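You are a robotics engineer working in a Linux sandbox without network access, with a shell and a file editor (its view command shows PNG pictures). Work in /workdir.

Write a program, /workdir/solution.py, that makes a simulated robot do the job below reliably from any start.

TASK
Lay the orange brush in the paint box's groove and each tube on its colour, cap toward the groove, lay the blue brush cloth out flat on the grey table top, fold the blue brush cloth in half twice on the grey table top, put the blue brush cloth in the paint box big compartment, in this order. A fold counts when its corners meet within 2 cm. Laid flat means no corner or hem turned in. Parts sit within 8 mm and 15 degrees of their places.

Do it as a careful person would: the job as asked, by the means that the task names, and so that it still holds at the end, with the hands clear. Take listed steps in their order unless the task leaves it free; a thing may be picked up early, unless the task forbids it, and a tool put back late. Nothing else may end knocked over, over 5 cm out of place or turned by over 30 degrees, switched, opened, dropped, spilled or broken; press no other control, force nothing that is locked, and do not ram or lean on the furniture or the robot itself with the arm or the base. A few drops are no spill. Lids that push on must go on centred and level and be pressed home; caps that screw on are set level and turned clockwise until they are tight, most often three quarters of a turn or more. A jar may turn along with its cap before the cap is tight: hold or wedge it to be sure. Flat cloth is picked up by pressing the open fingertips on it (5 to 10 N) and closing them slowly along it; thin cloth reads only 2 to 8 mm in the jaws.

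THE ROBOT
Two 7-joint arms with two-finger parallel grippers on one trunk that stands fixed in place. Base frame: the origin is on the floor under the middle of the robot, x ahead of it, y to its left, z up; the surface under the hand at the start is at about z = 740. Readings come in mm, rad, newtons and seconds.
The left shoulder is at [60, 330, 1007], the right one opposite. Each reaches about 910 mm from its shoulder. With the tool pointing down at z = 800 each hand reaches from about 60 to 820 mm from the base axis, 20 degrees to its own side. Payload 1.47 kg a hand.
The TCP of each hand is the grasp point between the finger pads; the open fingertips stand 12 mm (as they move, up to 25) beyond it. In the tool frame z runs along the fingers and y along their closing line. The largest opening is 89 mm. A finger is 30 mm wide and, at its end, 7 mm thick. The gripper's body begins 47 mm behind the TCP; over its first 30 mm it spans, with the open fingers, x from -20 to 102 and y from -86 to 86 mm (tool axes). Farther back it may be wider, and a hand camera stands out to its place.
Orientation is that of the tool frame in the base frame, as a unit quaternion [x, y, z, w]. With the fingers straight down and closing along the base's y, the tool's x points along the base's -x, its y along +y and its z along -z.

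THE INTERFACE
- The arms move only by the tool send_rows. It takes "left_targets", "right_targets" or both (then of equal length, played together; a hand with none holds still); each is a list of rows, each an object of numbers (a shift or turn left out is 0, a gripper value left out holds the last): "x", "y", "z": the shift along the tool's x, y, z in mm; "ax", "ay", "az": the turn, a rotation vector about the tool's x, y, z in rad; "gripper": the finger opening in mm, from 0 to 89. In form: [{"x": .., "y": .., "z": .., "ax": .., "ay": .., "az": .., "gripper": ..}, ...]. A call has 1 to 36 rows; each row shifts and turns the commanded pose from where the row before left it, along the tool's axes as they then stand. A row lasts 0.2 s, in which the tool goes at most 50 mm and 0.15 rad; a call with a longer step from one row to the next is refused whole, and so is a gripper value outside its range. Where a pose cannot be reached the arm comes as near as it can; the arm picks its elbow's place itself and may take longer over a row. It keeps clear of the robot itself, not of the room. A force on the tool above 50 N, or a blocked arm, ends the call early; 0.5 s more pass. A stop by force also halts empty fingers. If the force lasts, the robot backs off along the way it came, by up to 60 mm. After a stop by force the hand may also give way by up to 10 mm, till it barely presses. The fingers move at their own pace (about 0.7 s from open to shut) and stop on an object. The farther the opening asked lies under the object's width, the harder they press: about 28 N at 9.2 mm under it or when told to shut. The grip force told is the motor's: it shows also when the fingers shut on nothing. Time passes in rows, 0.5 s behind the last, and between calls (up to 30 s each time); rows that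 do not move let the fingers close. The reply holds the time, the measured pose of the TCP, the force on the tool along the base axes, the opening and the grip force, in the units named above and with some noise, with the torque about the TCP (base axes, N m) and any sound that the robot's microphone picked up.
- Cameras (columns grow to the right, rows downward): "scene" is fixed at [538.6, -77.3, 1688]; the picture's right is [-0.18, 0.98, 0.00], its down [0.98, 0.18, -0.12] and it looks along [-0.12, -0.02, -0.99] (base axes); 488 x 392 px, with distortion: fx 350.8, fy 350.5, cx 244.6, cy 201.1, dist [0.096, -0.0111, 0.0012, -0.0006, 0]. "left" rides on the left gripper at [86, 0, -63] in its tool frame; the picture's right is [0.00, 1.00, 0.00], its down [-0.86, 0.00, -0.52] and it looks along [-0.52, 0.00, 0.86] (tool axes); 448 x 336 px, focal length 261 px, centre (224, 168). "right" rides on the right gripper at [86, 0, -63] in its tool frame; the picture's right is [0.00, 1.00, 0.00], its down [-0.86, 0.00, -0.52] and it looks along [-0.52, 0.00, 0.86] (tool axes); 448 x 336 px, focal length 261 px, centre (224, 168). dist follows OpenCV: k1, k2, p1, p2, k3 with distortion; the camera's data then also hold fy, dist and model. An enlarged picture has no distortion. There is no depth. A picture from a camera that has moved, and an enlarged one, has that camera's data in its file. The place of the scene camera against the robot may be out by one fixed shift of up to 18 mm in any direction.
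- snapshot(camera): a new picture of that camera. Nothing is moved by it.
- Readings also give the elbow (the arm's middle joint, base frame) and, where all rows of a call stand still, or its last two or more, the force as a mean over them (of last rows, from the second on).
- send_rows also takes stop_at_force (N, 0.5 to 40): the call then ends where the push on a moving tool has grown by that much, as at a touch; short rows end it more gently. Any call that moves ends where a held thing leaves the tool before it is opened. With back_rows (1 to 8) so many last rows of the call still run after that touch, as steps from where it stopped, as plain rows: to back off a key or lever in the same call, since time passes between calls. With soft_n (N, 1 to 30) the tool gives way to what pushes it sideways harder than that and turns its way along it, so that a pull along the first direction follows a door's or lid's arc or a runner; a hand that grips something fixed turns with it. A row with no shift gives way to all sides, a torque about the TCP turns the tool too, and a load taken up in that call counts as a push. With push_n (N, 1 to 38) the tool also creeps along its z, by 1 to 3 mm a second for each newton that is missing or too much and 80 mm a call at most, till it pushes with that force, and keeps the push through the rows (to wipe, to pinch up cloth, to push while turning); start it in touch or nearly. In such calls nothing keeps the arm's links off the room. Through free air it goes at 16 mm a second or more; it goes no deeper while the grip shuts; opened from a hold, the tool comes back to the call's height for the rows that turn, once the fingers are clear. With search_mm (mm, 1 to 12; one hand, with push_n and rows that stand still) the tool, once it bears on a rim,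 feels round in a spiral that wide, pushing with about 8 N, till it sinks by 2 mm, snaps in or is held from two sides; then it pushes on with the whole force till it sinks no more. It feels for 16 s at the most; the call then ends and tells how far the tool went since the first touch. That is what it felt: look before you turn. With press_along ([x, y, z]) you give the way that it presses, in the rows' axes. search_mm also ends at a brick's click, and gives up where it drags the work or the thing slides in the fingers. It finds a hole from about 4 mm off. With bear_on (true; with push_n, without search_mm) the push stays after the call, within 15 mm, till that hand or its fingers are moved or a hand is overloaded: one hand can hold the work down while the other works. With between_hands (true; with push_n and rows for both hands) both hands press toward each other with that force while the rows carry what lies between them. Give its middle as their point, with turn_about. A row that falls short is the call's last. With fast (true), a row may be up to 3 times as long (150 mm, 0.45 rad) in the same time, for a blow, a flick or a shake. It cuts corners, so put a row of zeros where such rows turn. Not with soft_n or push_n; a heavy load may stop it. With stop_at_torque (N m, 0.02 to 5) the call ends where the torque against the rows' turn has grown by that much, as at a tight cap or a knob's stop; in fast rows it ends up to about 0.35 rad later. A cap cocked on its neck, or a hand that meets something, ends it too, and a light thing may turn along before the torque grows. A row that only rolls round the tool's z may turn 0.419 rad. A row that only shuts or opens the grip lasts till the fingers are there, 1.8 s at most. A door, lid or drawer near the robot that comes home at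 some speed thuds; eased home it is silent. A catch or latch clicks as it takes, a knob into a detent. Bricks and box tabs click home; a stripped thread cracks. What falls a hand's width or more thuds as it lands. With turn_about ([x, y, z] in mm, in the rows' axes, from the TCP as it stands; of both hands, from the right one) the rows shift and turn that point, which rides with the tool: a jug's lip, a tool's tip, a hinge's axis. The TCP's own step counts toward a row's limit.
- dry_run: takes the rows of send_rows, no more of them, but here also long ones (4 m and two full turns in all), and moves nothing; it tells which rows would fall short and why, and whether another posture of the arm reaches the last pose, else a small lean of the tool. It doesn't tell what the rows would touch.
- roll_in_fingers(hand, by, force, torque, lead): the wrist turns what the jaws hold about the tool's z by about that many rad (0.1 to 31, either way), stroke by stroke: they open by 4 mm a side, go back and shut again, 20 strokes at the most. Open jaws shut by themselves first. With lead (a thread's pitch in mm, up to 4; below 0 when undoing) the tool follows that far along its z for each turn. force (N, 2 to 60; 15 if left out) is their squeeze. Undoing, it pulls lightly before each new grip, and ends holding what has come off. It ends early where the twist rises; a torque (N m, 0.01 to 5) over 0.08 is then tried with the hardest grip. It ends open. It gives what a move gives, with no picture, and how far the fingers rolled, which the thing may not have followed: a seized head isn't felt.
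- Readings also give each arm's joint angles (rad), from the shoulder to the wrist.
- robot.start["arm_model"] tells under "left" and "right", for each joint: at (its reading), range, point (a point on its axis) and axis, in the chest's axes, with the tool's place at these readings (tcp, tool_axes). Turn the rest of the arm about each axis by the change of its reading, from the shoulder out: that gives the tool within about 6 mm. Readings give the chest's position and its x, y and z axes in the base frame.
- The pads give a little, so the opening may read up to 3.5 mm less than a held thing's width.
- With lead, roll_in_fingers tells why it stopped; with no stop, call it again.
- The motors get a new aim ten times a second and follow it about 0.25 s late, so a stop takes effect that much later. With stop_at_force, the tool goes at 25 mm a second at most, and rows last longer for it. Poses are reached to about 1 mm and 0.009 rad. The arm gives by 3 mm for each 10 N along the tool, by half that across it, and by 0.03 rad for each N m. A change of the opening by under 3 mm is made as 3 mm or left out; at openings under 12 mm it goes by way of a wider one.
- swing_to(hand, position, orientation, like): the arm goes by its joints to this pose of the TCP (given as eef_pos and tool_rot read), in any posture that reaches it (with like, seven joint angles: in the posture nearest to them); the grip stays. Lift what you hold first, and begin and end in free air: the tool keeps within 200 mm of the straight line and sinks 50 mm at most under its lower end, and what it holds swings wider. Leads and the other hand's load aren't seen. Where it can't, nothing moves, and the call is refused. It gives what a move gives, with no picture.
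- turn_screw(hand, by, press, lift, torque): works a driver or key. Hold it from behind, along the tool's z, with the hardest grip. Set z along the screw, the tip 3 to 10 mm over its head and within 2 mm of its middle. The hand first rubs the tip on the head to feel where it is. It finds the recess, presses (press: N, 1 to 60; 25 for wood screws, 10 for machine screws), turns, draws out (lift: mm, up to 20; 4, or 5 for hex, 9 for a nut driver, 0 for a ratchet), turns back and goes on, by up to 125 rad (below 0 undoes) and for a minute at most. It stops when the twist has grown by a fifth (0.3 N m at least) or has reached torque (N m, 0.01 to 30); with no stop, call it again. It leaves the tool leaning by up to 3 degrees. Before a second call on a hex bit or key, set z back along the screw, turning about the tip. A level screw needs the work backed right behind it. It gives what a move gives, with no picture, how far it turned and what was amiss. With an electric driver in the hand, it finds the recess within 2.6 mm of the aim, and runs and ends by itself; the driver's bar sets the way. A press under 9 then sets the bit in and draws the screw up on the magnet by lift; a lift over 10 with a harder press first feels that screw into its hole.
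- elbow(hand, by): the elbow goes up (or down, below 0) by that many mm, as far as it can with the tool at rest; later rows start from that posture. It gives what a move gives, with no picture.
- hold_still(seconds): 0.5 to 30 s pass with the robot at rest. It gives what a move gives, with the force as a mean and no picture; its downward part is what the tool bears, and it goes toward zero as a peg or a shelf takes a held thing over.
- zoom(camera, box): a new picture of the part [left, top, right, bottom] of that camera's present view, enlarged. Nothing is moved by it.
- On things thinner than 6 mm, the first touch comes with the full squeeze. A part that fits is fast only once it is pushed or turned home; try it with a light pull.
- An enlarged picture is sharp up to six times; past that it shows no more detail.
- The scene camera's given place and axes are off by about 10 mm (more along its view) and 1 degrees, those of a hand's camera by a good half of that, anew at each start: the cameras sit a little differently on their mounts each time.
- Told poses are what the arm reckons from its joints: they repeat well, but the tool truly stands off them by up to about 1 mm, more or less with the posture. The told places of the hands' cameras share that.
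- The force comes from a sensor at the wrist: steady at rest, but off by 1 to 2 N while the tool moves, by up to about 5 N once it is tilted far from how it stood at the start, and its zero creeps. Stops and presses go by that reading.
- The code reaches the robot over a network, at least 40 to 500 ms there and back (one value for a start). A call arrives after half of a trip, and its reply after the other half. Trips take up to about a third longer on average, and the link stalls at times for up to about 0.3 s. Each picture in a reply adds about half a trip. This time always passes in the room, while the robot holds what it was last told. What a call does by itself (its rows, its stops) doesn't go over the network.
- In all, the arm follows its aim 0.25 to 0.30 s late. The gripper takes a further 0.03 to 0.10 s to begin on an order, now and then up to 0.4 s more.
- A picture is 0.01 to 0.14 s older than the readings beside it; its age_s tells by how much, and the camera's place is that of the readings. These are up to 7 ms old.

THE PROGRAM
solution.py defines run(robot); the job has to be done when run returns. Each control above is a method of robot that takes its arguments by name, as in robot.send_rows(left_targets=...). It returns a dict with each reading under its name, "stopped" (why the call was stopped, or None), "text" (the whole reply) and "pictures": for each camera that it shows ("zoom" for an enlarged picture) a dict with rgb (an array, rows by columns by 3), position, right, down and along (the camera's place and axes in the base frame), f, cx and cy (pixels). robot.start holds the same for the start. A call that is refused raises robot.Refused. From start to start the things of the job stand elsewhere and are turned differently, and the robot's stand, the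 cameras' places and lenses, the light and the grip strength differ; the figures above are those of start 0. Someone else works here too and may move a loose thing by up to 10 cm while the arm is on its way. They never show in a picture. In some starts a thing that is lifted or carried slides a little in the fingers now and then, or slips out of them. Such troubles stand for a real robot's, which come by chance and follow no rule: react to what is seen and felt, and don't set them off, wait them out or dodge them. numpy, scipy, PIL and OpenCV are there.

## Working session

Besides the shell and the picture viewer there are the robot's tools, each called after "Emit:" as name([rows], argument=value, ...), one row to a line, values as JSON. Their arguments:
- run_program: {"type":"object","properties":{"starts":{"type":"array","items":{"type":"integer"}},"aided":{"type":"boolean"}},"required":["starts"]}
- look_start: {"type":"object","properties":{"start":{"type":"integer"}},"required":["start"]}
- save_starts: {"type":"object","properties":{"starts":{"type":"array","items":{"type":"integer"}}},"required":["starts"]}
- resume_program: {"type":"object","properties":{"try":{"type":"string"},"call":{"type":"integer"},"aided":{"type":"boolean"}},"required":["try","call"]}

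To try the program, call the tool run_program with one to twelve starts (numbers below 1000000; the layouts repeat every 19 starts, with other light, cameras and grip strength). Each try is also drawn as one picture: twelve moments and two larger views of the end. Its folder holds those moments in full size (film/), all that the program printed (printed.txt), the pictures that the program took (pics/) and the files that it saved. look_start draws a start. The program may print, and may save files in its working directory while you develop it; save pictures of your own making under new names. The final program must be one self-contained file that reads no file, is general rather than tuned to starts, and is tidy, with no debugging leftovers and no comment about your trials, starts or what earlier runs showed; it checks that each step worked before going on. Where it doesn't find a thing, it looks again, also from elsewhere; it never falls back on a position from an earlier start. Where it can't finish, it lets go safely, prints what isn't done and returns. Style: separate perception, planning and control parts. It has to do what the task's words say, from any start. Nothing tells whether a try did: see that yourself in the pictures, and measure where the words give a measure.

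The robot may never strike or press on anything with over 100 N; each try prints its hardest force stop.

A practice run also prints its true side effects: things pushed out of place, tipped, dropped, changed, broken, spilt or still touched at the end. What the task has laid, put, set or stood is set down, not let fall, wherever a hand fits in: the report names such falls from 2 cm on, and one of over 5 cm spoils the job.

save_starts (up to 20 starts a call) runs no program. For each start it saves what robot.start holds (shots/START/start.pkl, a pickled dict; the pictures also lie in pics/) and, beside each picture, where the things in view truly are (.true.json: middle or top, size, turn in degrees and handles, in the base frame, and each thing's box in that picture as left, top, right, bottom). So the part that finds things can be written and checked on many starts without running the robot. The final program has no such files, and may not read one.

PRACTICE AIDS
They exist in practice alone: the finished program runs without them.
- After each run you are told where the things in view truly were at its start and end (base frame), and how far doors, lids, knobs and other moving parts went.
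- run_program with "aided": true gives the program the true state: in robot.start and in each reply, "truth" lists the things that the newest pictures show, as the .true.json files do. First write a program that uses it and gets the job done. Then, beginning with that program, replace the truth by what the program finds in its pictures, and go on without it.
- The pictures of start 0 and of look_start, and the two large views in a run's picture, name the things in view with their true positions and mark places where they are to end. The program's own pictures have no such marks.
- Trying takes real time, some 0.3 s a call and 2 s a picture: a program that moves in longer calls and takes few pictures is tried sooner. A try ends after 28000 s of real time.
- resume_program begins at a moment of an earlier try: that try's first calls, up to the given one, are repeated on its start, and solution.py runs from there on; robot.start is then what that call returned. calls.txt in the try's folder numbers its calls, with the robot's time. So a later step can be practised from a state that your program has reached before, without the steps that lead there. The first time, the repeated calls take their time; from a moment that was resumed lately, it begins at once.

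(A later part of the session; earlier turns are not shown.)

```bash
cd /workdir && ls && ls dev runs | head -80 && cat dev/lib1.py
```

```text
dev
pics
runs
shots
solution.py
start0
v
dev:
cl.sh
clv.py
e1.py
e10.py
e11.py
e12.py
e13.py
e14.py
e2.py
e3.py
e4.py
e5.py
e6.py
e7.py
e8.py
e9.py
last.sh
lib0.py
lib1.py
lib2.py
lib3.py
mont.py
pk.py
starts.py
sum.sh
util.py

runs:
002_start1
003_start3
004_start0
005_start0
005_start13
005_start18
005_start8
006_start0
006_start13
006_start15
006_start18
006_start3
006_start8
007_start0
007_start13
007_start18
007_start8
008_start0
008_start13
008_start15
008_start18
008_start2
008_start3
008_start4
008_start8
009_start3
010_start0
010_start3
010_start5
011_start0
011_start3
011_start5
012_start5
013_start0
013_start1
013_start10
013_start11
013_start12
013_start15
013_start2
013_start3
013_start4
013_start6
013_start7
013_start9
014_start0
014_start1
014_start10
014_start11
014_start12
014_start13
import math, pickle, time
import numpy as np
import cv2
from scipy.spatial.transform import Rotation as Rot
PI = math.pi
SHOULDER = {'left': np.array([60., 330., 1007.]), 'right': np.array([60., -330., 1007.])}
SIDE = {'left': 1, 'right': -1}
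def unit(v):
    v = np.asarray(v, float); return v / (np.linalg.norm(v) + 1e-12)
def hd(a): return np.array([math.cos(a), math.sin(a)])
def ang(v): return math.atan2(v[1], v[0])
def at(xy, z): return np.array([xy[0], xy[1], z], float)
def tiltR(t): return Rot.from_rotvec([t[1], -t[0], 0]).as_matrix()
class Pose:
    def __init__(s, p, psi, tilt=(0, 0), g=None):
        s.p = np.array(p, float); s.psi = float(psi); s.tilt = np.array(tilt, float); s.g = g
    @property
    def R(s):
        c, n = math.cos(s.psi), math.sin(s.psi)
        return tiltR(s.tilt) @ np.array([[-c, -n, 0], [-n, c, 0], [0, 0, -1.0]])
    def but(s, p=None, d=(0, 0, 0), psi=None, tilt=None, g=None, z=None):
        q = (s.p if p is None else np.array(p, float)) + d
        if z is not None: q[2] = z
        return Pose(q, s.psi if psi is None else psi, s.tilt if tilt is None else tilt, g)
def reach_tilt(h, p, lim=632):
    v = np.array(p[:2]) - SHOULDER[h][:2]; r = np.linalg.norm(v)
    for t in np.arange(0, 1.0, 0.02):
        if math.hypot(r - 247 * math.sin(t) - 76 * math.cos(t), p[2] + 247 * math.cos(t) - 76 * math.sin(t) - 1007) < lim: break
    return v / r * t
def span(a, b, step, turn=0.13):
    return max(np.linalg.norm(b.p - a.p) / step, (abs(b.psi - a.psi) + np.linalg.norm(b.tilt - a.tilt)) / turn)
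def mix(a, b, u): return Pose(a.p + (b.p - a.p) * u, a.psi + (b.psi - a.psi) * u, a.tilt + (b.tilt - a.tilt) * u, b.g)
class Bot:
    def __init__(s, robot):
        s.r = robot; s.last = robot.start; s.n = 0; s.dt = 0; s.truth = robot.start.get('truth')
        s.cmd = {h: s.pose(h) for h in SIDE}
    def pos(s, h): return np.array(s.last[h + '_eef_pos'], float)
    def pose(s, h):
        R = Rot.from_quat(s.last[h + '_tool_rot']).as_matrix(); p = s.pos(h)
        tilt = unit(R[:2, 2]) * math.acos(min(1, -R[2, 2]))
        y = (tiltR(tilt).T @ R)[:, 1]; a = math.atan2(-y[0], y[1])
        g = ang(p - SHOULDER[h]) + SIDE[h] * (PI + s.last[h + '_joint angles'][6])
        return Pose(p, a + 2 * PI * round((g - a) / 2 / PI), tilt)
    def call(s, name, **kw):
        t = time.time(); r = getattr(s.r, name)(**kw)
        if 'left_eef_pos' in r: s.last = r
        s.n += 1; s.dt = time.time() - t
        return r
    def rows(s, a, poses):
        out = []
        for b in poses:
            d = a.R.T @ (b.p - a.p); w = Rot.from_matrix(a.R.T @ b.R).as_rotvec()
            row = dict(zip(('x', 'y', 'z', 'ax', 'ay', 'az'), map(float, np.r_[d, w])))
            if b.g is not None: row['gripper'] = float(b.g)
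            out.append(row); a = b
        return out
    def move(s, ways, step=45, **kw):
        ways = {h: (w if isinstance(w, list) else [w]) for h, w in ways.items()}
        cur = {h: s.cmd[h] for h in ways}; path = {h: [] for h in ways}
        for k in range(len(next(iter(ways.values())))):
            n = max(1, math.ceil(max(span(cur[h], ways[h][k], step) for h in ways) - 1e-6))
            for h in ways:
                path[h] += [mix(cur[h], ways[h][k], (i + 1) / n) for i in range(n)]; cur[h] = ways[h][k]
        rows = {h: s.rows(s.cmd[h], path[h]) for h in ways}; n = len(next(iter(rows.values())))
        size = math.ceil(n / math.ceil(n / 36))
        for k in range(0, n, size):
            r = s.call('send_rows', **{h + '_targets': v[k:k + size] for h, v in rows.items()}, **kw)
            if 'short' in r['text']: print('   SHORT', [l for l in r['text'].split('\n') if 'short' in l])
            if r['stopped']: print('   STOP', r['stopped'][:110]); break
        for h in ways:
            m = s.pose(h)
            ok = not r['stopped'] and not kw and np.linalg.norm(m.p - cur[h].p) < 2.5 and np.abs(m.R - cur[h].R).max() < 0.02
            s.cmd[h] = cur[h].but() if ok else m
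            s.say(h)
        return r
    def go(s, h, w, step=45, **kw): return s.move({h: w}, step, **kw)
    def say(s, h):
        L = s.last; m = s.pose(h)
        print(f"[{s.n}] t={L['time_s']} {h[0]} {L[h+'_eef_pos']} psi={math.degrees(m.psi):.0f} tilt={math.degrees(np.linalg.norm(m.tilt)):.0f} F={L[h+'_wrist_force']} o={L[h+'_opening']} q={np.round(L[h+'_joint angles'],1).tolist()} dt={s.dt:.0f}")
    def snap(s, cam, box=None, tag=''):
        r = s.call('zoom', camera=cam, box=box) if box is not None else s.call('snapshot', camera=cam)
        pic = r['pictures']['zoom' if box is not None else cam]
        pickle.dump(dict(pic=pic, truth=r.get('truth')), open(f'p{s.n:03d}_{cam}_{tag}.pkl', 'wb'))
        s.truth = r.get('truth')
        return pic
    def thing(s, name):
        for x in s.truth or []:
            if x['name'] == name: return x
    def cloth(s, tag='', cam='scene'):
        s.snap(cam, tag=tag); c = s.thing('blue brush cloth')
        print(f'[{s.n}] CLOTH', tag, c and {k: c[k] for k in c if k not in ('name', 'box', 'corners')}); return c
    def grip(s, hands, gs, **kw):
        r = s.call('send_rows', **{h + '_targets': [dict(gripper=float(g)) for g in gs] for h in hands}, **kw)
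        if r['stopped']: print('   STOP', r['stopped'][:110])
        for h in hands:
            if kw: s.cmd[h] = s.pose(h)
            s.say(h)
    def pinch(s, hands, w, f=7, n=8):
        s.grip(hands, [w] * 5 + list(np.linspace(w, 0, n + 1)[1:]) + [0, 0], push_n=f)
    def lift(s, hands, dz=10):
        s.move({h: s.cmd[h].but(d=(0, 0, dz)) for h in hands}, 8)
def yaw_for(h, p, psi, mod=2 * PI, near=None):
    al = ang(np.array(p[:2]) - SHOULDER[h][:2]); mid = al + SIDE[h] * PI
    c = [psi + k * mod for k in range(-6, 7) if abs(psi + k * mod - mid) < PI - 0.25] or [psi + mod * round((mid - psi) / mod)]
    return min(c, key=lambda a: abs(a - (mid if near is None else near)))
def tipz(w): return 12 + math.sqrt(55**2 - (w / 2 - 9)**2) - 42.04
def near_corners(c):
    C = np.array(c['own_corners']); o = np.argsort(C[:, 0]); n = C[o[:2]]; f = C[o[2:]]
    n = n[np.argsort(-n[:, 1])]; f = f[np.argsort(-f[:, 1])]
    return n[0], n[1], f[0], f[1]
_log = open('log.txt', 'w')
def print(*a):
    _log.write(' '.join(map(str, a)) + '\n'); _log.flush()
BOTH = ['left', 'right']
def rp(h, xy, z, psi, g=None, lim=636): return Pose(at(xy, z), psi, reach_tilt(h, at(xy, z), lim), g)
def slide_off(b):
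    c = b.thing('blue brush cloth'); NL, NR, FL, FR = near_corners(c)
    S = {}
    for h, N, F, O in (('left', NL, FL, NR), ('right', NR, FR, NL)):
        S[h] = (N + (F - N) * (685 - N[0]) / (F[0] - N[0]) + unit(O - N) * 45)[:2]
    dy = np.clip(c['centre'][1] - 60, -100, 90) - c['centre'][1]
    D = {'left': np.array([670 - NL[0], dy]), 'right': np.array([665 - NR[0], dy])}
    psi = {'left': 1.5 * PI - 0.5, 'right': -1.5 * PI + 0.9}
    psi = {'left': PI, 'right': -PI+0.4}
    b.move({h: [Pose([450, SIDE[h] * 250 + 50, 980], psi[h], g=0), rp(h, S[h], 850, psi[h])] for h in BOTH})
    b.move({h: rp(h, S[h], 769, psi[h]) for h in BOTH}, 25)
    b.grip(BOTH, [0] * 4, push_n=5)
    E = {h: rp(h, S[h] + D[h], 0, psi[h]) for h in BOTH}
    for h in BOTH:
        E[h] = rp(h, S[h] + D[h], 765, psi[h]); t = np.linalg.norm(E[h].tilt)
        E[h].p[2] = 740 + 24.3 * math.cos(t) + 15 * math.sin(t) - 1
    b.move(E, 12, push_n=5)
    b.move({h: [rp(h, E[h].p[:2] - [10, 0], 860, psi[h]), Pose([420, SIDE[h] * 400 + 50, 1000], psi[h])] for h in BOTH})
    return b.cloth('slid')
def corner_pinch(b, corners, mode, w, cu, cv, f=7, n=8, snap=True):
    P = {}
    for h, (N, u, v) in corners.items():
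        u, v = unit(u[:2]), unit(v[:2]); cl = {'u': u, 'v': v, 'd': unit(u + v)}[mode]
        xy = N[:2] + u * cu + v * cv
        psi = yaw_for(h, xy, ang(cl) - PI / 2, PI, near=SIDE[h] * 1.3 * PI)
        P[h] = rp(h, xy, 744 + tipz(w), psi, w, 644)
    b.move({h: rp(h, P[h].p[:2], 850, P[h].psi, w) for h in P}); b.move(P, 25)
    if snap: [b.snap(h, [112, 130, 336, 298]) for h in P]
    b.pinch(list(P), w, f, n)
    if snap: [b.snap(h, [112, 130, 336, 298]) for h in P]
    b.lift(list(P), 30)
    if snap: [b.snap(h, [112, 130, 336, 298]) for h in P]
    return all(b.last[h + '_opening'] > 0.5 for h in P)
def press_pose(h, xy, psi, dz=0.0, g=None):
    P = rp(h, xy, 765, psi, g); t = np.linalg.norm(P.tilt)
    P.p[2] = 740 + 24.3 * math.cos(t) + 13 * math.sin(t) + dz
    P.p[:2] -= P.R[:2, 2] * 24.3
    return P
def slide(b, tracks, psi, f=5, step=14):
    H = list(tracks)
    b.move({h: rp(h, tracks[h][0], 850, psi[h], 0) for h in H})
    b.move({h: press_pose(h, tracks[h][0], psi[h], 4) for h in H}, 25)
    b.grip(H, [0] * 4, push_n=f)
    dz = {h: b.cmd[h].p[2] - press_pose(h, tracks[h][0], psi[h]).p[2] for h in H}
    b.move({h: [press_pose(h, xy, psi[h], dz[h]) for xy in tracks[h][1:]] for h in H}, step, push_n=f)
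    b.move({h: rp(h, b.cmd[h].p[:2], 850, psi[h]) for h in H}, 30)
def park(b, psi=None):
    b.move({h: Pose([330, SIDE[h] * 480 + (0 if h == 'left' else -100), 1000], b.cmd[h].psi) for h in BOTH})
def bez(pts, n):
    pts = np.array(pts, float); k = len(pts) - 1
    return [sum(math.comb(k, i) * t**i * (1 - t)**(k - i) * pts[i] for i in range(k + 1)) for t in np.linspace(0, 1, n)]
def edge_pinch(b, pts, v, bite=40, w=60, f=7, near=None, snap=False):
    P = {}
    for h, e in pts.items():
        xy = e[:2] + v * (bite - w / 2)
        psi = yaw_for(h, xy, ang(v) - PI / 2, PI, near=(near or {'left': 1.5 * PI, 'right': -0.5 * PI})[h])
        P[h] = rp(h, xy, 745 + tipz(w), psi, w, 644)
    b.move({h: rp(h, P[h].p[:2], 860, P[h].psi, w) for h in P}); b.move(P, 25)
    b.pinch(list(P), w, f, 8)
    if snap: [b.snap(h, [112, 130, 336, 298]) for h in P]
    b.lift(list(P), 15)
    return all(b.last[h + '_opening'] > 0.5 for h in P)
def fold_over(b, ends, v, height=110, lean=0.0, w=60, zend=771, out=(0, 70), snap=True, step=16):
    H = list(ends); ways = {}
    for h in H:
        s = b.cmd[h].p[:2].copy(); e = np.array(ends[h][:2]); ways[h] = []
        for u, k in ((0.12, 0.42), (0.3, 0.85), (0.5, 1), (0.7, 0.75), (0.88, 0.3), (1, 0)):
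            xy = s + (e - s) * u; z = zend + k * height
            P = rp(h, xy, z, b.cmd[h].psi, None, 644); P.tilt = P.tilt - v * lean * u
            P.p = at(xy, z - 24.3) - P.R[:, 2] * 24.3 + [0, 0, 7 * math.sin(lean * u)]
            ways[h].append(P)
    b.move(ways, step)
    if snap: [b.snap(h) for h in H]
    b.grip(H, np.linspace(12, w, 4))
    if snap: [b.snap(h) for h in H]
    b.move({h: b.cmd[h].but(d=at(v * out[0], out[1])) for h in H}, 15)
    if snap: [b.snap(h) for h in H]
def report(c):
    C = np.array(c['own_corners']); 
    print('   dists', {f'{i}{j}': round(float(np.linalg.norm(C[i] - C[j]))) for i in range(4) for j in range(i + 1, 4)})
def fold2(b, H, pick, goal, v, bite, height=110, lean=0.0, w=50, zend=771, sweep=35, step=16, near=None, snap=False):
    """pick: hem points; goal(c) gives the points where they are to land."""
    if not edge_pinch(b, pick, v, bite, w, near=near):
        print('NOTE pinch failed'); return False
    print('NOTE openings', [b.last[h + '_opening'] for h in H])
    def way(ends, us):
        ways = {}
        for h in H:
            ways[h] = []
            for u, k in us:
                xy = S[h] + (ends[h] - v * bite - S[h]) * u; z = zend + k * height
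                P = rp(h, xy, z, b.cmd[h].psi, None, 644); P.tilt = P.tilt - v * lean * u
                P.p = at(xy, z - 24.3) - P.R[:, 2] * 24.3 + [0, 0, 7 * math.sin(lean * u)]
                ways[h].append(P)
        return ways
    S = {h: b.cmd[h].p[:2].copy() for h in H}
    b.move(way(goal(b.cloth('held')), ((0.12, 0.42), (0.3, 0.85), (0.5, 1), (0.75, 0.65))), step)
    if snap: [b.snap(h) for h in H]
    b.move(way(goal(b.cloth('mid')), ((0.9, 0.25), (1, 0))), step)
    b.move({h: [b.cmd[h].but(d=at(v * 3, 0), g=14), b.cmd[h].but(d=at(v * 12, 0), g=30), b.cmd[h].but(d=at(v * 22, 1), g=45), b.cmd[h].but(d=at(v * (22 + sweep * 0.5), 4)), b.cmd[h].but(d=at(v * (22 + sweep), 25)), b.cmd[h].but(d=at(v * (22 + sweep), 90))] for h in H}, 12)
    return True
def own(c): return np.array(c['own_corners'])[:, :2]
def lay_flat(b):
    y0 = b.thing('paint box big compartment')['top'][1]; yc = y0 - 320
    c = slide_off(b); NL, NR, FL, FR = near_corners(c)
    u = unit(NR - NL)[:2]; v = np.array([-u[1], u[0]])
    L, R = NL[:2] + 22 * u + 20 * v, NR[:2] - 22 * u + 20 * v; m = (L + R) / 2; half = np.linalg.norm(L - R) / 2
    mid = bez([m, [m[0], yc - 10], [m[0], yc - 10], [m[0] - 60, yc]], 5) + [np.array([300, yc])]
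    a0 = ang(-u); n = len(mid)
    side = [hd(a0 + (PI / 2 - a0) * k / (n - 1)) * (half + (129 - half) * k / (n - 1)) for k in range(n)]
    slide(b, {'left': [p + s for p, s in zip(mid, side)], 'right': [p - s for p, s in zip(mid, side)]}, {'left': 1.5 * PI-0.5, 'right': -0.5 * PI}, step=20)
    return y0, b.cloth('flat')
def first_fold(b, c, bite):
    C = own(c); iNL, iNR, iFL, iFR = [int(np.argmin(np.linalg.norm(C - p[:2], axis=1))) for p in near_corners(c)]
    u = unit(C[iNR] - C[iNL]); v = unit(C[iFL] + C[iFR] - C[iNL] - C[iNR])
    def goal(c):
        C = own(c); u2 = unit(C[iFR] - C[iFL]); half = np.linalg.norm((b.pos('left') - b.pos('right'))[:2]) / 2; m = (C[iFL] + C[iFR]) / 2
        return {'left': m - u2 * half, 'right': m + u2 * half}
    ok = fold2(b, BOTH, {'left': C[iNL] + 18 * u, 'right': C[iNR] - 18 * u}, goal, v, bite, w=bite + 9, snap=True)
    return ok, [iNL, iFL], [iNR, iFR], v
```

```bash
cd /workdir && cat dev/lib2.py dev/lib3.py dev/e14.py dev/util.py dev/sum.sh dev/pk.py dev/mont.py
```

```text
ORDER = ['black', 'blue', 'green', 'red', 'yellow', 'white']
def parts(b, tag):
    b.snap('left', tag=tag)
    print('PART', tag, [(t['name'].split()[0], t['centre'], t['yaw'], t['tilt']) for t in b.truth if ('tube' in t['name'] or t['name'] in ('orange brush', 'paint box')) and tag.split('_')[0] in t['name'] or t['name'] == 'paint box'])
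def calib(b, y0):
    b.move({'left': Pose([367, y0, 930], PI), 'right': Pose([330, -480, 1000], b.cmd['right'].psi)})
    b.snap('left', tag='cal')
    b.go('left', Pose([357, y0 + 50, 950], 1.5 * PI)); b.snap('left', tag='cal')
    b.go('left', Pose([357, y0 - 50, 950], 0.5 * PI)); b.snap('left', tag='cal')
    b.move({'left': Pose([300, 560, 1000], 0.75 * PI), 'right': Pose([347, y0 - 40, 950], 0)}); b.snap('right', tag='cal')
    b.go('right', Pose([367, y0 - 40, 950], -PI)); b.snap('right', tag='cal')
    b.go('right', Pose([330, -560, 1000], -PI + 0.4))
    b.snap('scene', tag='cal')
def zbox(pic, P, half):
    d = np.array(P) - pic['position']; z = d @ pic['along']; u = pic['cx'] + pic['f'] * (d @ pic['right']) / z; v = pic['cy'] + pic['f'] * (d @ pic['down']) / z
    H, W = pic['rgb'].shape[:2]; r = half * pic['f'] / z; w = r * W / H
    u = min(max(u, w), W - w); v = min(max(v, r), H - r)
    return [int(u - w), int(v - r), int(u + w), int(v + r)]
def szoom(b, P, half, tag):
    b.snap('scene', zbox(b.r.start['pictures']['scene'], P, half), tag=tag)
def do_brush(b, y0):
    h = 'left'
    for k in range(4):
        b.snap('scene', tag='next'); t = b.thing('orange brush'); c = np.array(t['centre']); a = math.radians(t['yaw'])
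        if abs(c[0] - 399) < 8 and abs(c[1] - y0) < 8: return
        G = Pose(at(c, 749.5 + tipz(12)), yaw_for(h, c, a, PI, near=1.5 * PI))
        b.go(h, G.but(z=900, g=89)); parts(b, 'brush_over'); t = b.thing('orange brush'); c2 = np.array(t['centre'])
        if np.linalg.norm(c - c2) > 3: print('NOTE brush moved', c, c2); continue
        G.p[0] = min(G.p[0], 586.2)
        b.go(h, G.but(z=786, g=20)); r = b.go(h, G, 3, stop_at_force=4)
        if r['stopped']: b.go(h, G.but(z=830)); continue
        b.grip([h], [12, 3, 3]); b.go(h, G.but(d=(0, 0, 32)), 15); parts(b, 'brush_held')
        P = Pose([399, y0, 755.5 + tipz(12)], 1.5 * PI)
        r = b.go(h, P.but(z=G.p[2] + 32), 30)
        if r['stopped']: b.go(h, b.cmd[h].but(z=900, g=89)); continue
        parts(b, 'brush_above'); b.go(h, P, 10); b.grip([h], [18, 18]); b.go(h, [P.but(z=820), P.but(z=900, g=89)], 30); parts(b, 'brush_done')
def do_tubes(b, y0):
    h = 'left'
    for k in (0, 5, 1, 4, 2, 3):
      for n in range(4):
        name = ORDER[k]; b.snap('scene', tag='next'); t = b.thing(name + ' small tube')
        if t is None:
            b.go(h, Pose([480, y0, 980], PI, g=89)); b.snap(h, tag='search'); t = b.thing(name + ' small tube')
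        c = np.array(t['centre']); a = math.radians(t['yaw']); off = 16; ys = y0 + (k - 2.5) * 43.5
        if math.hypot(c[0] - 325, c[1] - ys) < 7: break
        G = Pose(at(c[:2] + hd(a) * off, c[2] - 2 + tipz(27)), yaw_for(h, c, a + PI))
        b.go(h, G.but(z=870, g=89)); parts(b, name + '_over'); c2 = np.array(b.thing(name + ' small tube')['centre'])
        if np.linalg.norm(c - c2) > 3: print('NOTE moved', name, c, c2); continue
        b.go(h, [G.but(z=815, g=39), G.but(z=800), G], 25); b.grip([h], [30, 18, 18]); r = b.go(h, G.but(d=(0, 0, 32)), 15); w = b.last['left_opening']
        dy = {0: 5, 5: -5}.get(k, 0)
        P = Pose([325 + off, ys + dy, (759.5 if dy else 755.5) + tipz(27)], PI + dy / (53 + off))
        if not r['stopped']: r = b.go(h, P.but(z=G.p[2] + 32), 30)
        if r['stopped']: b.go(h, b.cmd[h].but(z=900, g=39)); b.grip([h], [89]); parts(b, name + '_lost'); continue
        parts(b, name + '_above'); b.go(h, P, 10); b.grip([h], [w + 4] * 2); b.go(h, [P.but(z=820), Pose([335, P.p[1], 870], PI, g=89)], 30); parts(b, name + '_done')
        c = np.array(b.thing(name + ' small tube')['centre'])
        if math.hypot(c[0] - 325, c[1] - ys) < 7: break
def lay_flat2(b, y0, gap=330, xn=300):
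    yc = y0 - gap; c = b.cloth("before"); NL, NR, FL, FR = near_corners(c)
    u = unit(NR - NL)[:2]; v = np.array([-u[1], u[0]])
    L, R = NL[:2] + 22 * u + 20 * v, NR[:2] - 22 * u + 20 * v; m = (L + R) / 2; half = np.linalg.norm(L - R) / 2
    mid = bez([m, [m[0], yc - 10], [m[0], yc - 10], [m[0] - 60, yc]], 5) + [np.array([xn, yc])]
    a0 = ang(-u); n = len(mid)
    side = [hd(a0 + (PI / 2 - a0) * k / (n - 1)) * (half + (129 - half) * k / (n - 1)) for k in range(n)]
    slide(b, {'left': [p + s for p, s in zip(mid, side)], 'right': [p - s for p, s in zip(mid, side)]}, {'left': 1.5 * PI-0.5, 'right': -0.5 * PI}, step=20)
    return b.cloth('flat')
def pinch3(b, pts, v, bite, w, near, still=0.0, drop=0.0, f=7, layers=1, n=8):
    P = {}
    for h, e in pts.items():
        xy = e[:2] + v * (bite - w / 2)
        psi = yaw_for(h, xy, ang(v) - PI / 2, PI, near=near[h])
        P[h] = rp(h, xy, 743 + 2 * layers + tipz(w), psi, w, 644); t = v * drop / (w + 7); P[h].tilt = P[h].tilt + t; P[h].p[:2] -= t * 24
    b.move({h: rp(h, P[h].p[:2], 860, P[h].psi, w) for h in P}); b.move(P, 25)
    T = {}
    for h in P:
        gs = [w] * 5 + list(np.linspace(w, 0, n + 1)[1:]) + [0, 0]; rows = []; last = w
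        for g in gs:
            ge = max(g, 3 * layers); d = P[h].R.T @ at(v * (last - ge) / 2 * still, 0); last = ge
            rows.append(dict(x=float(d[0]), y=float(d[1]), z=float(d[2]), gripper=float(g)))
        T[h + '_targets'] = rows
    r = b.call('send_rows', **T, push_n=f)
    if r['stopped']: print('   STOP', r['stopped'][:110])
    for h in P: b.cmd[h] = b.pose(h); b.say(h)
    b.lift(list(P), 15)
    print('NOTE openings', [b.last[h + '_opening'] for h in P])
    return all(b.last[h + '_opening'] > 0.5 for h in P)
def release(b, H, v, low=0.0, sweep=35, wide=45):
    def W(h, d, dz, g=None): return rp(h, b.cmd[h].p[:2] + v * d, b.cmd[h].p[2] + dz, b.cmd[h].psi, g, 644)
    b.move({h: [W(h, 3, 0, wide * 0.31), W(h, 12, 0, wide * 0.67), W(h, 22, 1 - low, wide), W(h, 22 + sweep * 0.5, 4 - 2 * low), W(h, 22 + sweep, 25), W(h, 22 + sweep * 0.5, 90)] for h in H}, 12)
def fold3(b, H, goal, v, bite, height, zend, low=0.0, step=16, wide=45):
    def way(ends, us):
        return {h: [rp(h, S[h] + (ends[h] - v * bite - S[h]) * u, zend + k * height, b.cmd[h].psi, None, 644) for u, k in us] for h in H}
    S = {h: b.cmd[h].p[:2].copy() for h in H}
    b.move(way(goal(b.cloth('held')), ((0.12, 0.42), (0.3, 0.85), (0.5, 1), (0.75, 0.65))), step)
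    [b.snap(h, tag='mid') for h in H]
    b.move(way(goal(b.cloth('mid')), ((0.9, 0.25), (1, 0))), step)
    [b.snap(h, tag='end') for h in H]
    release(b, H, v, low, wide=wide)
def rel(c):
    C = np.array(c['own_corners']); k = np.argmin(C[:, 2] + 0.001 * -C[:, 1])
    print('   dists', {f'{i}{j}': (round(float(np.linalg.norm((C[i] - C[j])[:2]))), round(float(np.linalg.norm(C[i] - C[j])))) for i in range(4) for j in range(i + 1, 4) if np.linalg.norm(C[i] - C[j]) < 100})
def corner_views(b, P, tag):
    b.move({h: rp(h, p[:2] - b.cmd[h].R[:2, 0] * 20, 850, b.cmd[h].psi, 89) for h, p in P.items()})
    for h in P: b.snap(h, [112, 60, 336, 228], tag=tag)
def tipP(h, xy, ztip, psi, w, extra=np.zeros(2), g=None):
    """pose whose lowest fingertip edge is at ztip and whose tips' middle is over xy"""
    P = rp(h, xy, ztip + 24, psi, g, 644); P.tilt = P.tilt + extra; R = P.R; L = tipz(w)
    P.p = at(xy, ztip + abs(R[2, 1]) * (w / 2 + 7) + abs(R[2, 0]) * 15) - R[:, 2] * L
    return P
def pinch4(b, h, e, v, bite, w, near, still=0.0, drop=0.0, f=7, top=8, n=8, wmin=24, gend=0):
    c0 = e[:2] + v * (bite - w / 2); psi = yaw_for(h, c0, ang(v) - PI / 2, PI, near=near)
    def P(g, z=0):
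        ge = max(g, 6); return tipP(h, c0 + v * (w - ge) / 2 * still, 740 + max(0, top - drop) + z, psi, w, v * math.asin(drop / (max(g, wmin) + 7)), g)
    b.go(h, P(w, 3).but(z=860, g=w)); b.go(h, P(w, 3), 25)
    b.grip([h], [w] * 5, push_n=f); L = b.last
    print('NOTE touch z', round(L[h + '_eef_pos'][2] - P(w).p[2], 1), 'F', L[h + '_wrist_force'], 'lever', round(float(1000 * np.dot(np.cross([0, 0, 1], at(v, 0)), L[h + '_ft_torque']) / -L[h + '_wrist_force'][2]), 1))
    ps = [P(g) for g in [w] + list(np.linspace(w, gend, n + 1)[1:]) + [gend, gend]]
    for p in ps: p.p[2] = ps[0].p[2]
    r = b.call('send_rows', **{h + '_targets': b.rows(P(w), ps)}, push_n=f)
    if r['stopped']: print('   STOP', r['stopped'][:110])
    b.cmd[h] = b.pose(h); b.say(h); b.lift([h], 15)
    print('NOTE openings', b.last[h + '_opening'])
    return b.last[h + '_opening'] > 0.5
def fold4(b, h, goal, v, short, height, zend, lean, over=0, step=16):
    S = b.cmd[h].p[:2].copy(); psi = b.cmd[h].psi
    def way(E, ths):
        out = []
        for th in ths:
            u = (1 - math.cos(math.radians(th))) / 2
            out.append(tipP(h, S + (E - v * short - S) * u + v * over * (1 if th == 155 else 0), zend - 24.3 + height * math.sin(math.radians(th)), psi, 6, -v * lean * u))
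        return out
    b.go(h, way(goal(b.cloth('held')), (25, 50, 70, 90)), step); b.snap('left', tag='side')
    b.go(h, way(goal(b.cloth('top')), (110, 130)), step); b.snap(h, tag='mid'); b.snap('left', tag='side')
    b.go(h, way(goal(b.cloth('mid')), (155, 180)), step); b.snap(h, tag='end'); b.snap('left', tag='side')
    c = b.cmd[h]; tip = c.p + c.R[:, 2] * 24.3; z = zend - 24.3
    b.go(h, [tipP(h, tip[:2] + v * d, z + dz, psi, g, -v * lean * k, g) for d, dz, g, k in ((3, 0, 14, 1), (12, 1, 30, 0.8), (22, 2, 45, 0.6), (40, 4, 45, 0.4), (57, 28, 45, 0.2), (40, 90, 45, 0))], 12)
def to_fold1(b, y0):
    slide_off(b); c = lay_flat2(b, y0)
    C = own(c); iNL, iNR, iFL, iFR = [int(np.argmin(np.linalg.norm(C - p[:2], axis=1))) for p in near_corners(c)]
    u = unit(C[iNR] - C[iNL]); v = unit(C[iFL] + C[iFR] - C[iNL] - C[iNR]); bite = 40
    def goal(c):
        C = own(c); u2 = unit(C[iFR] - C[iFL]); half = np.linalg.norm((b.pos('left') - b.pos('right'))[:2]) / 2; m = (C[iFL] + C[iFR]) / 2
        return {'left': m - u2 * half, 'right': m + u2 * half}
    pinch3(b, {'left': C[iNL] + 18 * u, 'right': C[iNR] - 18 * u}, v, bite, bite + 9, {'left': 1.5 * PI, 'right': -0.5 * PI}, 0)
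    fold3(b, BOTH, goal, v, bite - 3, 110, 771, 1.0)
    c = b.cloth('fold1'); rel(c)
    return c, [iNL, iFL], [iNR, iFR]
#      off, H, still, lean, bite, f, drop | carry bite, w, still, drop, f
VAR = {0: (98, 90, 0, 0, 44, 7, 0, 35, 50, 0, 0, 7), 1: (98, 90, 0, 0, 44, 7, 0, 45, 60, 0, 0, 7), 2: (98, 110, 0, 0.6, 44, 7, 0, 55, 70, 0, 1.5, 7), 3: (98, 100, 0, 0.3, 44, 7, 0, 35, 50, 1, 1.5, 7),
       4: (98, 90, 0, 0, 44, 5, 0, 45, 60, 1, 1.5, 5), 6: (98, 100, 0, 0.3, 44, 5, 0, 35, 50, 0, 2.5, 5), 7: (98, 110, 0, 0.6, 44, 5, 1.5, 45, 60, 0, 2.5, 5), 9: (98, 90, 0, 0, 44, 5, 1.5, 55, 70, 1, 2.5, 5),
       10: (98, 90, 0, 0, 44, 3.5, 0, 45, 60, 0, 0, 3.5), 11: (98, 100, 0, 0.3, 44, 3.5, 2, 45, 60, 0, 3, 3.5), 12: (98, 100, 1, 0.3, 44, 7, 0, 45, 60, 1, 0, 7), 18: (98, 100, 0, 0.3, 50, 6, 0.7, 45, 60, -1, 2, 6)}
def run(robot):
    b = Bot(robot); st = STARTS[int(b.pos('left')[0] * 10)]
    off, H, still, lean, bite, f, drop, cb, cw, cs, cd, cf = VAR[st]; print('NOTE', VAR[st])
    y0 = b.thing('paint box big compartment')['top'][1]
    slide_off(b); c = lay_flat2(b, y0, 330, 280 if y0 < 100 else 300)
    C = own(c); iNL, iNR, iFL, iFR = [int(np.argmin(np.linalg.norm(C - p[:2], axis=1))) for p in near_corners(c)]
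    u = unit(C[iFR] - C[iFL]); v = -unit(C[iFL] + C[iFR] - C[iNL] - C[iNR])
    def goal(c):
        C = own(c); u2 = unit(C[iNR] - C[iNL]); half = np.linalg.norm((b.pos('left') - b.pos('right'))[:2]) / 2; m = (C[iNL] + C[iNR]) / 2
        return {'left': m - u2 * half, 'right': m + u2 * half}
    pinch3(b, {'left': C[iFL] + 18 * u, 'right': C[iFR] - 18 * u}, v, 40, 49, {'left': 1.5 * PI, 'right': -0.5 * PI}, 0)
    fold3(b, BOTH, goal, v, 37, 110, 771, 1.0)
    c = b.cloth('fold1'); rel(c); iL, iR = [iNL, iFL], [iNR, iFR]; C = own(c)
    L, R = C[iL].mean(0), C[iR].mean(0); u = unit(R - L); v = -np.array([-u[1], u[0]])
    b.move({'left': Pose([330, 480, 1000], b.cmd['left'].psi, g=89), 'right': b.cmd['right'].but(z=900)})
    if not pinch4(b, 'right', L - v * off, u, bite, bite + 12, -PI, still, drop, f, top=4): return
    fold4(b, 'right', lambda c: own(c)[iR].mean(0) - v * off, u, bite - 2, H, 774, lean)
    park(b); szoom(b, [400, y0 - 400, 741], 150, 'fold2'); c = b.cloth('fold2'); rel(c); h = 'left' if y0 > 155 else 'right'; psi = PI * SIDE[h]
    C = own(c); e = C[iR].mean(0) - u * 153 - v * 90
    pinch4(b, h, e, u, cb, cw, psi, cs, cd, cf, top=5); S = b.cmd[h].p[:2].copy(); c = b.cloth('pinched', h)
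    E = np.array([512, y0 + 76 - 12])
    b.go(h, [Pose([(E[0] + S[0]) / 2, S[1] + 70, 790], psi - 0.3), Pose([E[0] + 10, y0 - 165, 812], psi - 0.2)], 14); b.cloth('lifted', 'scene')
    b.go(h, [Pose([E[0] + 10, E[1] - 50, 812], psi)], 14); b.cloth('dragged', h)
    b.go(h, Pose(at(E, 790), psi), 14); b.grip([h], [10, 20, 30, 40]); b.go(h, b.cmd[h].but(z=870), 20)
    c = b.cloth('in', h); rel(c); corner_views(b, {h: own(c).mean(0)}, 'c3')
    park(b); szoom(b, [512, y0, 741], 150, 'in'); b.cloth('in')
import numpy as np, cv2, json, pickle
from PIL import Image
def load(path):
    if path.endswith('.pkl'): return pickle.load(open(path,'rb'))['pic']
    d=json.load(open(path[:-4]+'.json')); d={k:(np.array(v) if isinstance(v,list) else v) for k,v in d.items()}
    d['rgb']=np.array(Image.open(path).convert('RGB')); return d
def proj(p,P):
    d=np.asarray(P,float)-p['position']; z=d@p['along']; x=d@p['right']/z; y=d@p['down']/z
    if 'dist' in p:
        k1,k2,p1,p2,k3=p['dist']; r=x*x+y*y; k=1+r*(k1+r*(k2+r*k3))
        x,y=x*k+2*p1*x*y+p2*(r+2*x*x), y*k+p1*(r+2*y*y)+2*p2*x*y
    return np.stack([p['cx']+p['f']*x,p['cy']+p.get('fy',p['f'])*y],-1)
def ortho(p,x0,x1,y0,y1,z,res=1.0,grid=50):
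    # picture: up = +x, left = +y
    xs=np.arange(x1,x0,-res); ys=np.arange(y1,y0,-res)
    P=np.stack(np.broadcast_arrays(xs[:,None],ys[None,:],z),-1)
    uv=proj(p,P).astype(np.float32)-0.5
    im=cv2.remap(p['rgb'],uv[...,0],uv[...,1],cv2.INTER_CUBIC)
    if grid:
        for x in range(int(np.ceil(x0/grid))*grid,int(x1),grid):
            r=int(round((x1-x)/res)); cv2.line(im,(0,r),(8,r),(255,0,255),1); cv2.putText(im,str(x),(9,r+4),0,0.35,(255,0,255))
            for y in range(int(np.ceil(y0/grid))*grid,int(y1),grid):
                cv2.circle(im,(int(round((y1-y)/res)),r),1,(255,0,255),-1)
        for y in range(int(np.ceil(y0/grid))*grid,int(y1),grid):
            c=int(round((y1-y)/res)); cv2.line(im,(c,0),(c,8),(255,0,255),1); cv2.putText(im,str(y),(c-10,20),0,0.35,(255,0,255))
    return im
def save(im,f): Image.fromarray(im).save(f)
#!/bin/bash
# usage: sum.sh runprefix  'drop-regex'
for d in $(ls -d runs/$1_start* | sort -t t -k3 -n); do echo "== $d"; dev/cl.sh $d | grep -vE "${2:-XXXX}" | sed -E "s/'top_z': //; s/'lies_open'://; s/'//g; s/ //g; s/CLOTH//; s/NOTE//" | cut -c1-120; done
import sys,glob; sys.path.insert(0,'dev')
from util import *
ims=[]; pre,tag,cols,half,res=sys.argv[1],sys.argv[2],int(sys.argv[3]),int(sys.argv[4]),float(sys.argv[5])
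for d in sorted(glob.glob(f'runs/{pre}_start*'),key=lambda d:int(d.split('start')[1])):
    fs=sorted(glob.glob(d+f'/p*scene_{tag}.pkl'))
    for a,b in zip(fs[-2::-2][::-1],fs[::-2][::-1]):
        D=pickle.load(open(a,'rb')); c=[t for t in pickle.load(open(b,'rb'))['truth'] if t['name']=='blue brush cloth'][0]['centre']
        im=ortho(D['pic'],c[0]-half,c[0]+half,c[1]-half,c[1]+half,745,res,0); cv2.putText(im,d.split('start')[1],(3,12),0,0.45,(255,0,255)); ims.append(im)
h=min(i.shape[0] for i in ims); w=min(i.shape[1] for i in ims); ims=[i[:h,:w] for i in ims]
while len(ims)%cols: ims.append(ims[0]*0)
save(np.vstack([np.hstack(ims[i:i+cols]) for i in range(0,len(ims),cols)]),'v/a.png')
import sys, glob
from PIL import Image, ImageDraw
def mont(files, out, cols=3, scale=1.0):
    ims=[Image.open(f).convert('RGB') for f in files]
    w=int(max(i.width for i in ims)*scale); h=int(max(i.height for i in ims)*scale)
    rows=(len(ims)+cols-1)//cols
    W=Image.new('RGB',(w*cols,h*rows))
    for k,(i,f) in enumerate(zip(ims,files)):
        i=i.resize((int(i.width*scale),int(i.height*scale)),Image.LANCZOS)
        ImageDraw.Draw(i).text((3,3),f.split('/')[-1],fill=(255,0,255))
        W.paste(i,((k%cols)*w,(k//cols)*h))
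    W.save(out)
if __name__=='__main__':
    mont(sys.argv[4:], sys.argv[1], int(sys.argv[2]), float(sys.argv[3]))
```

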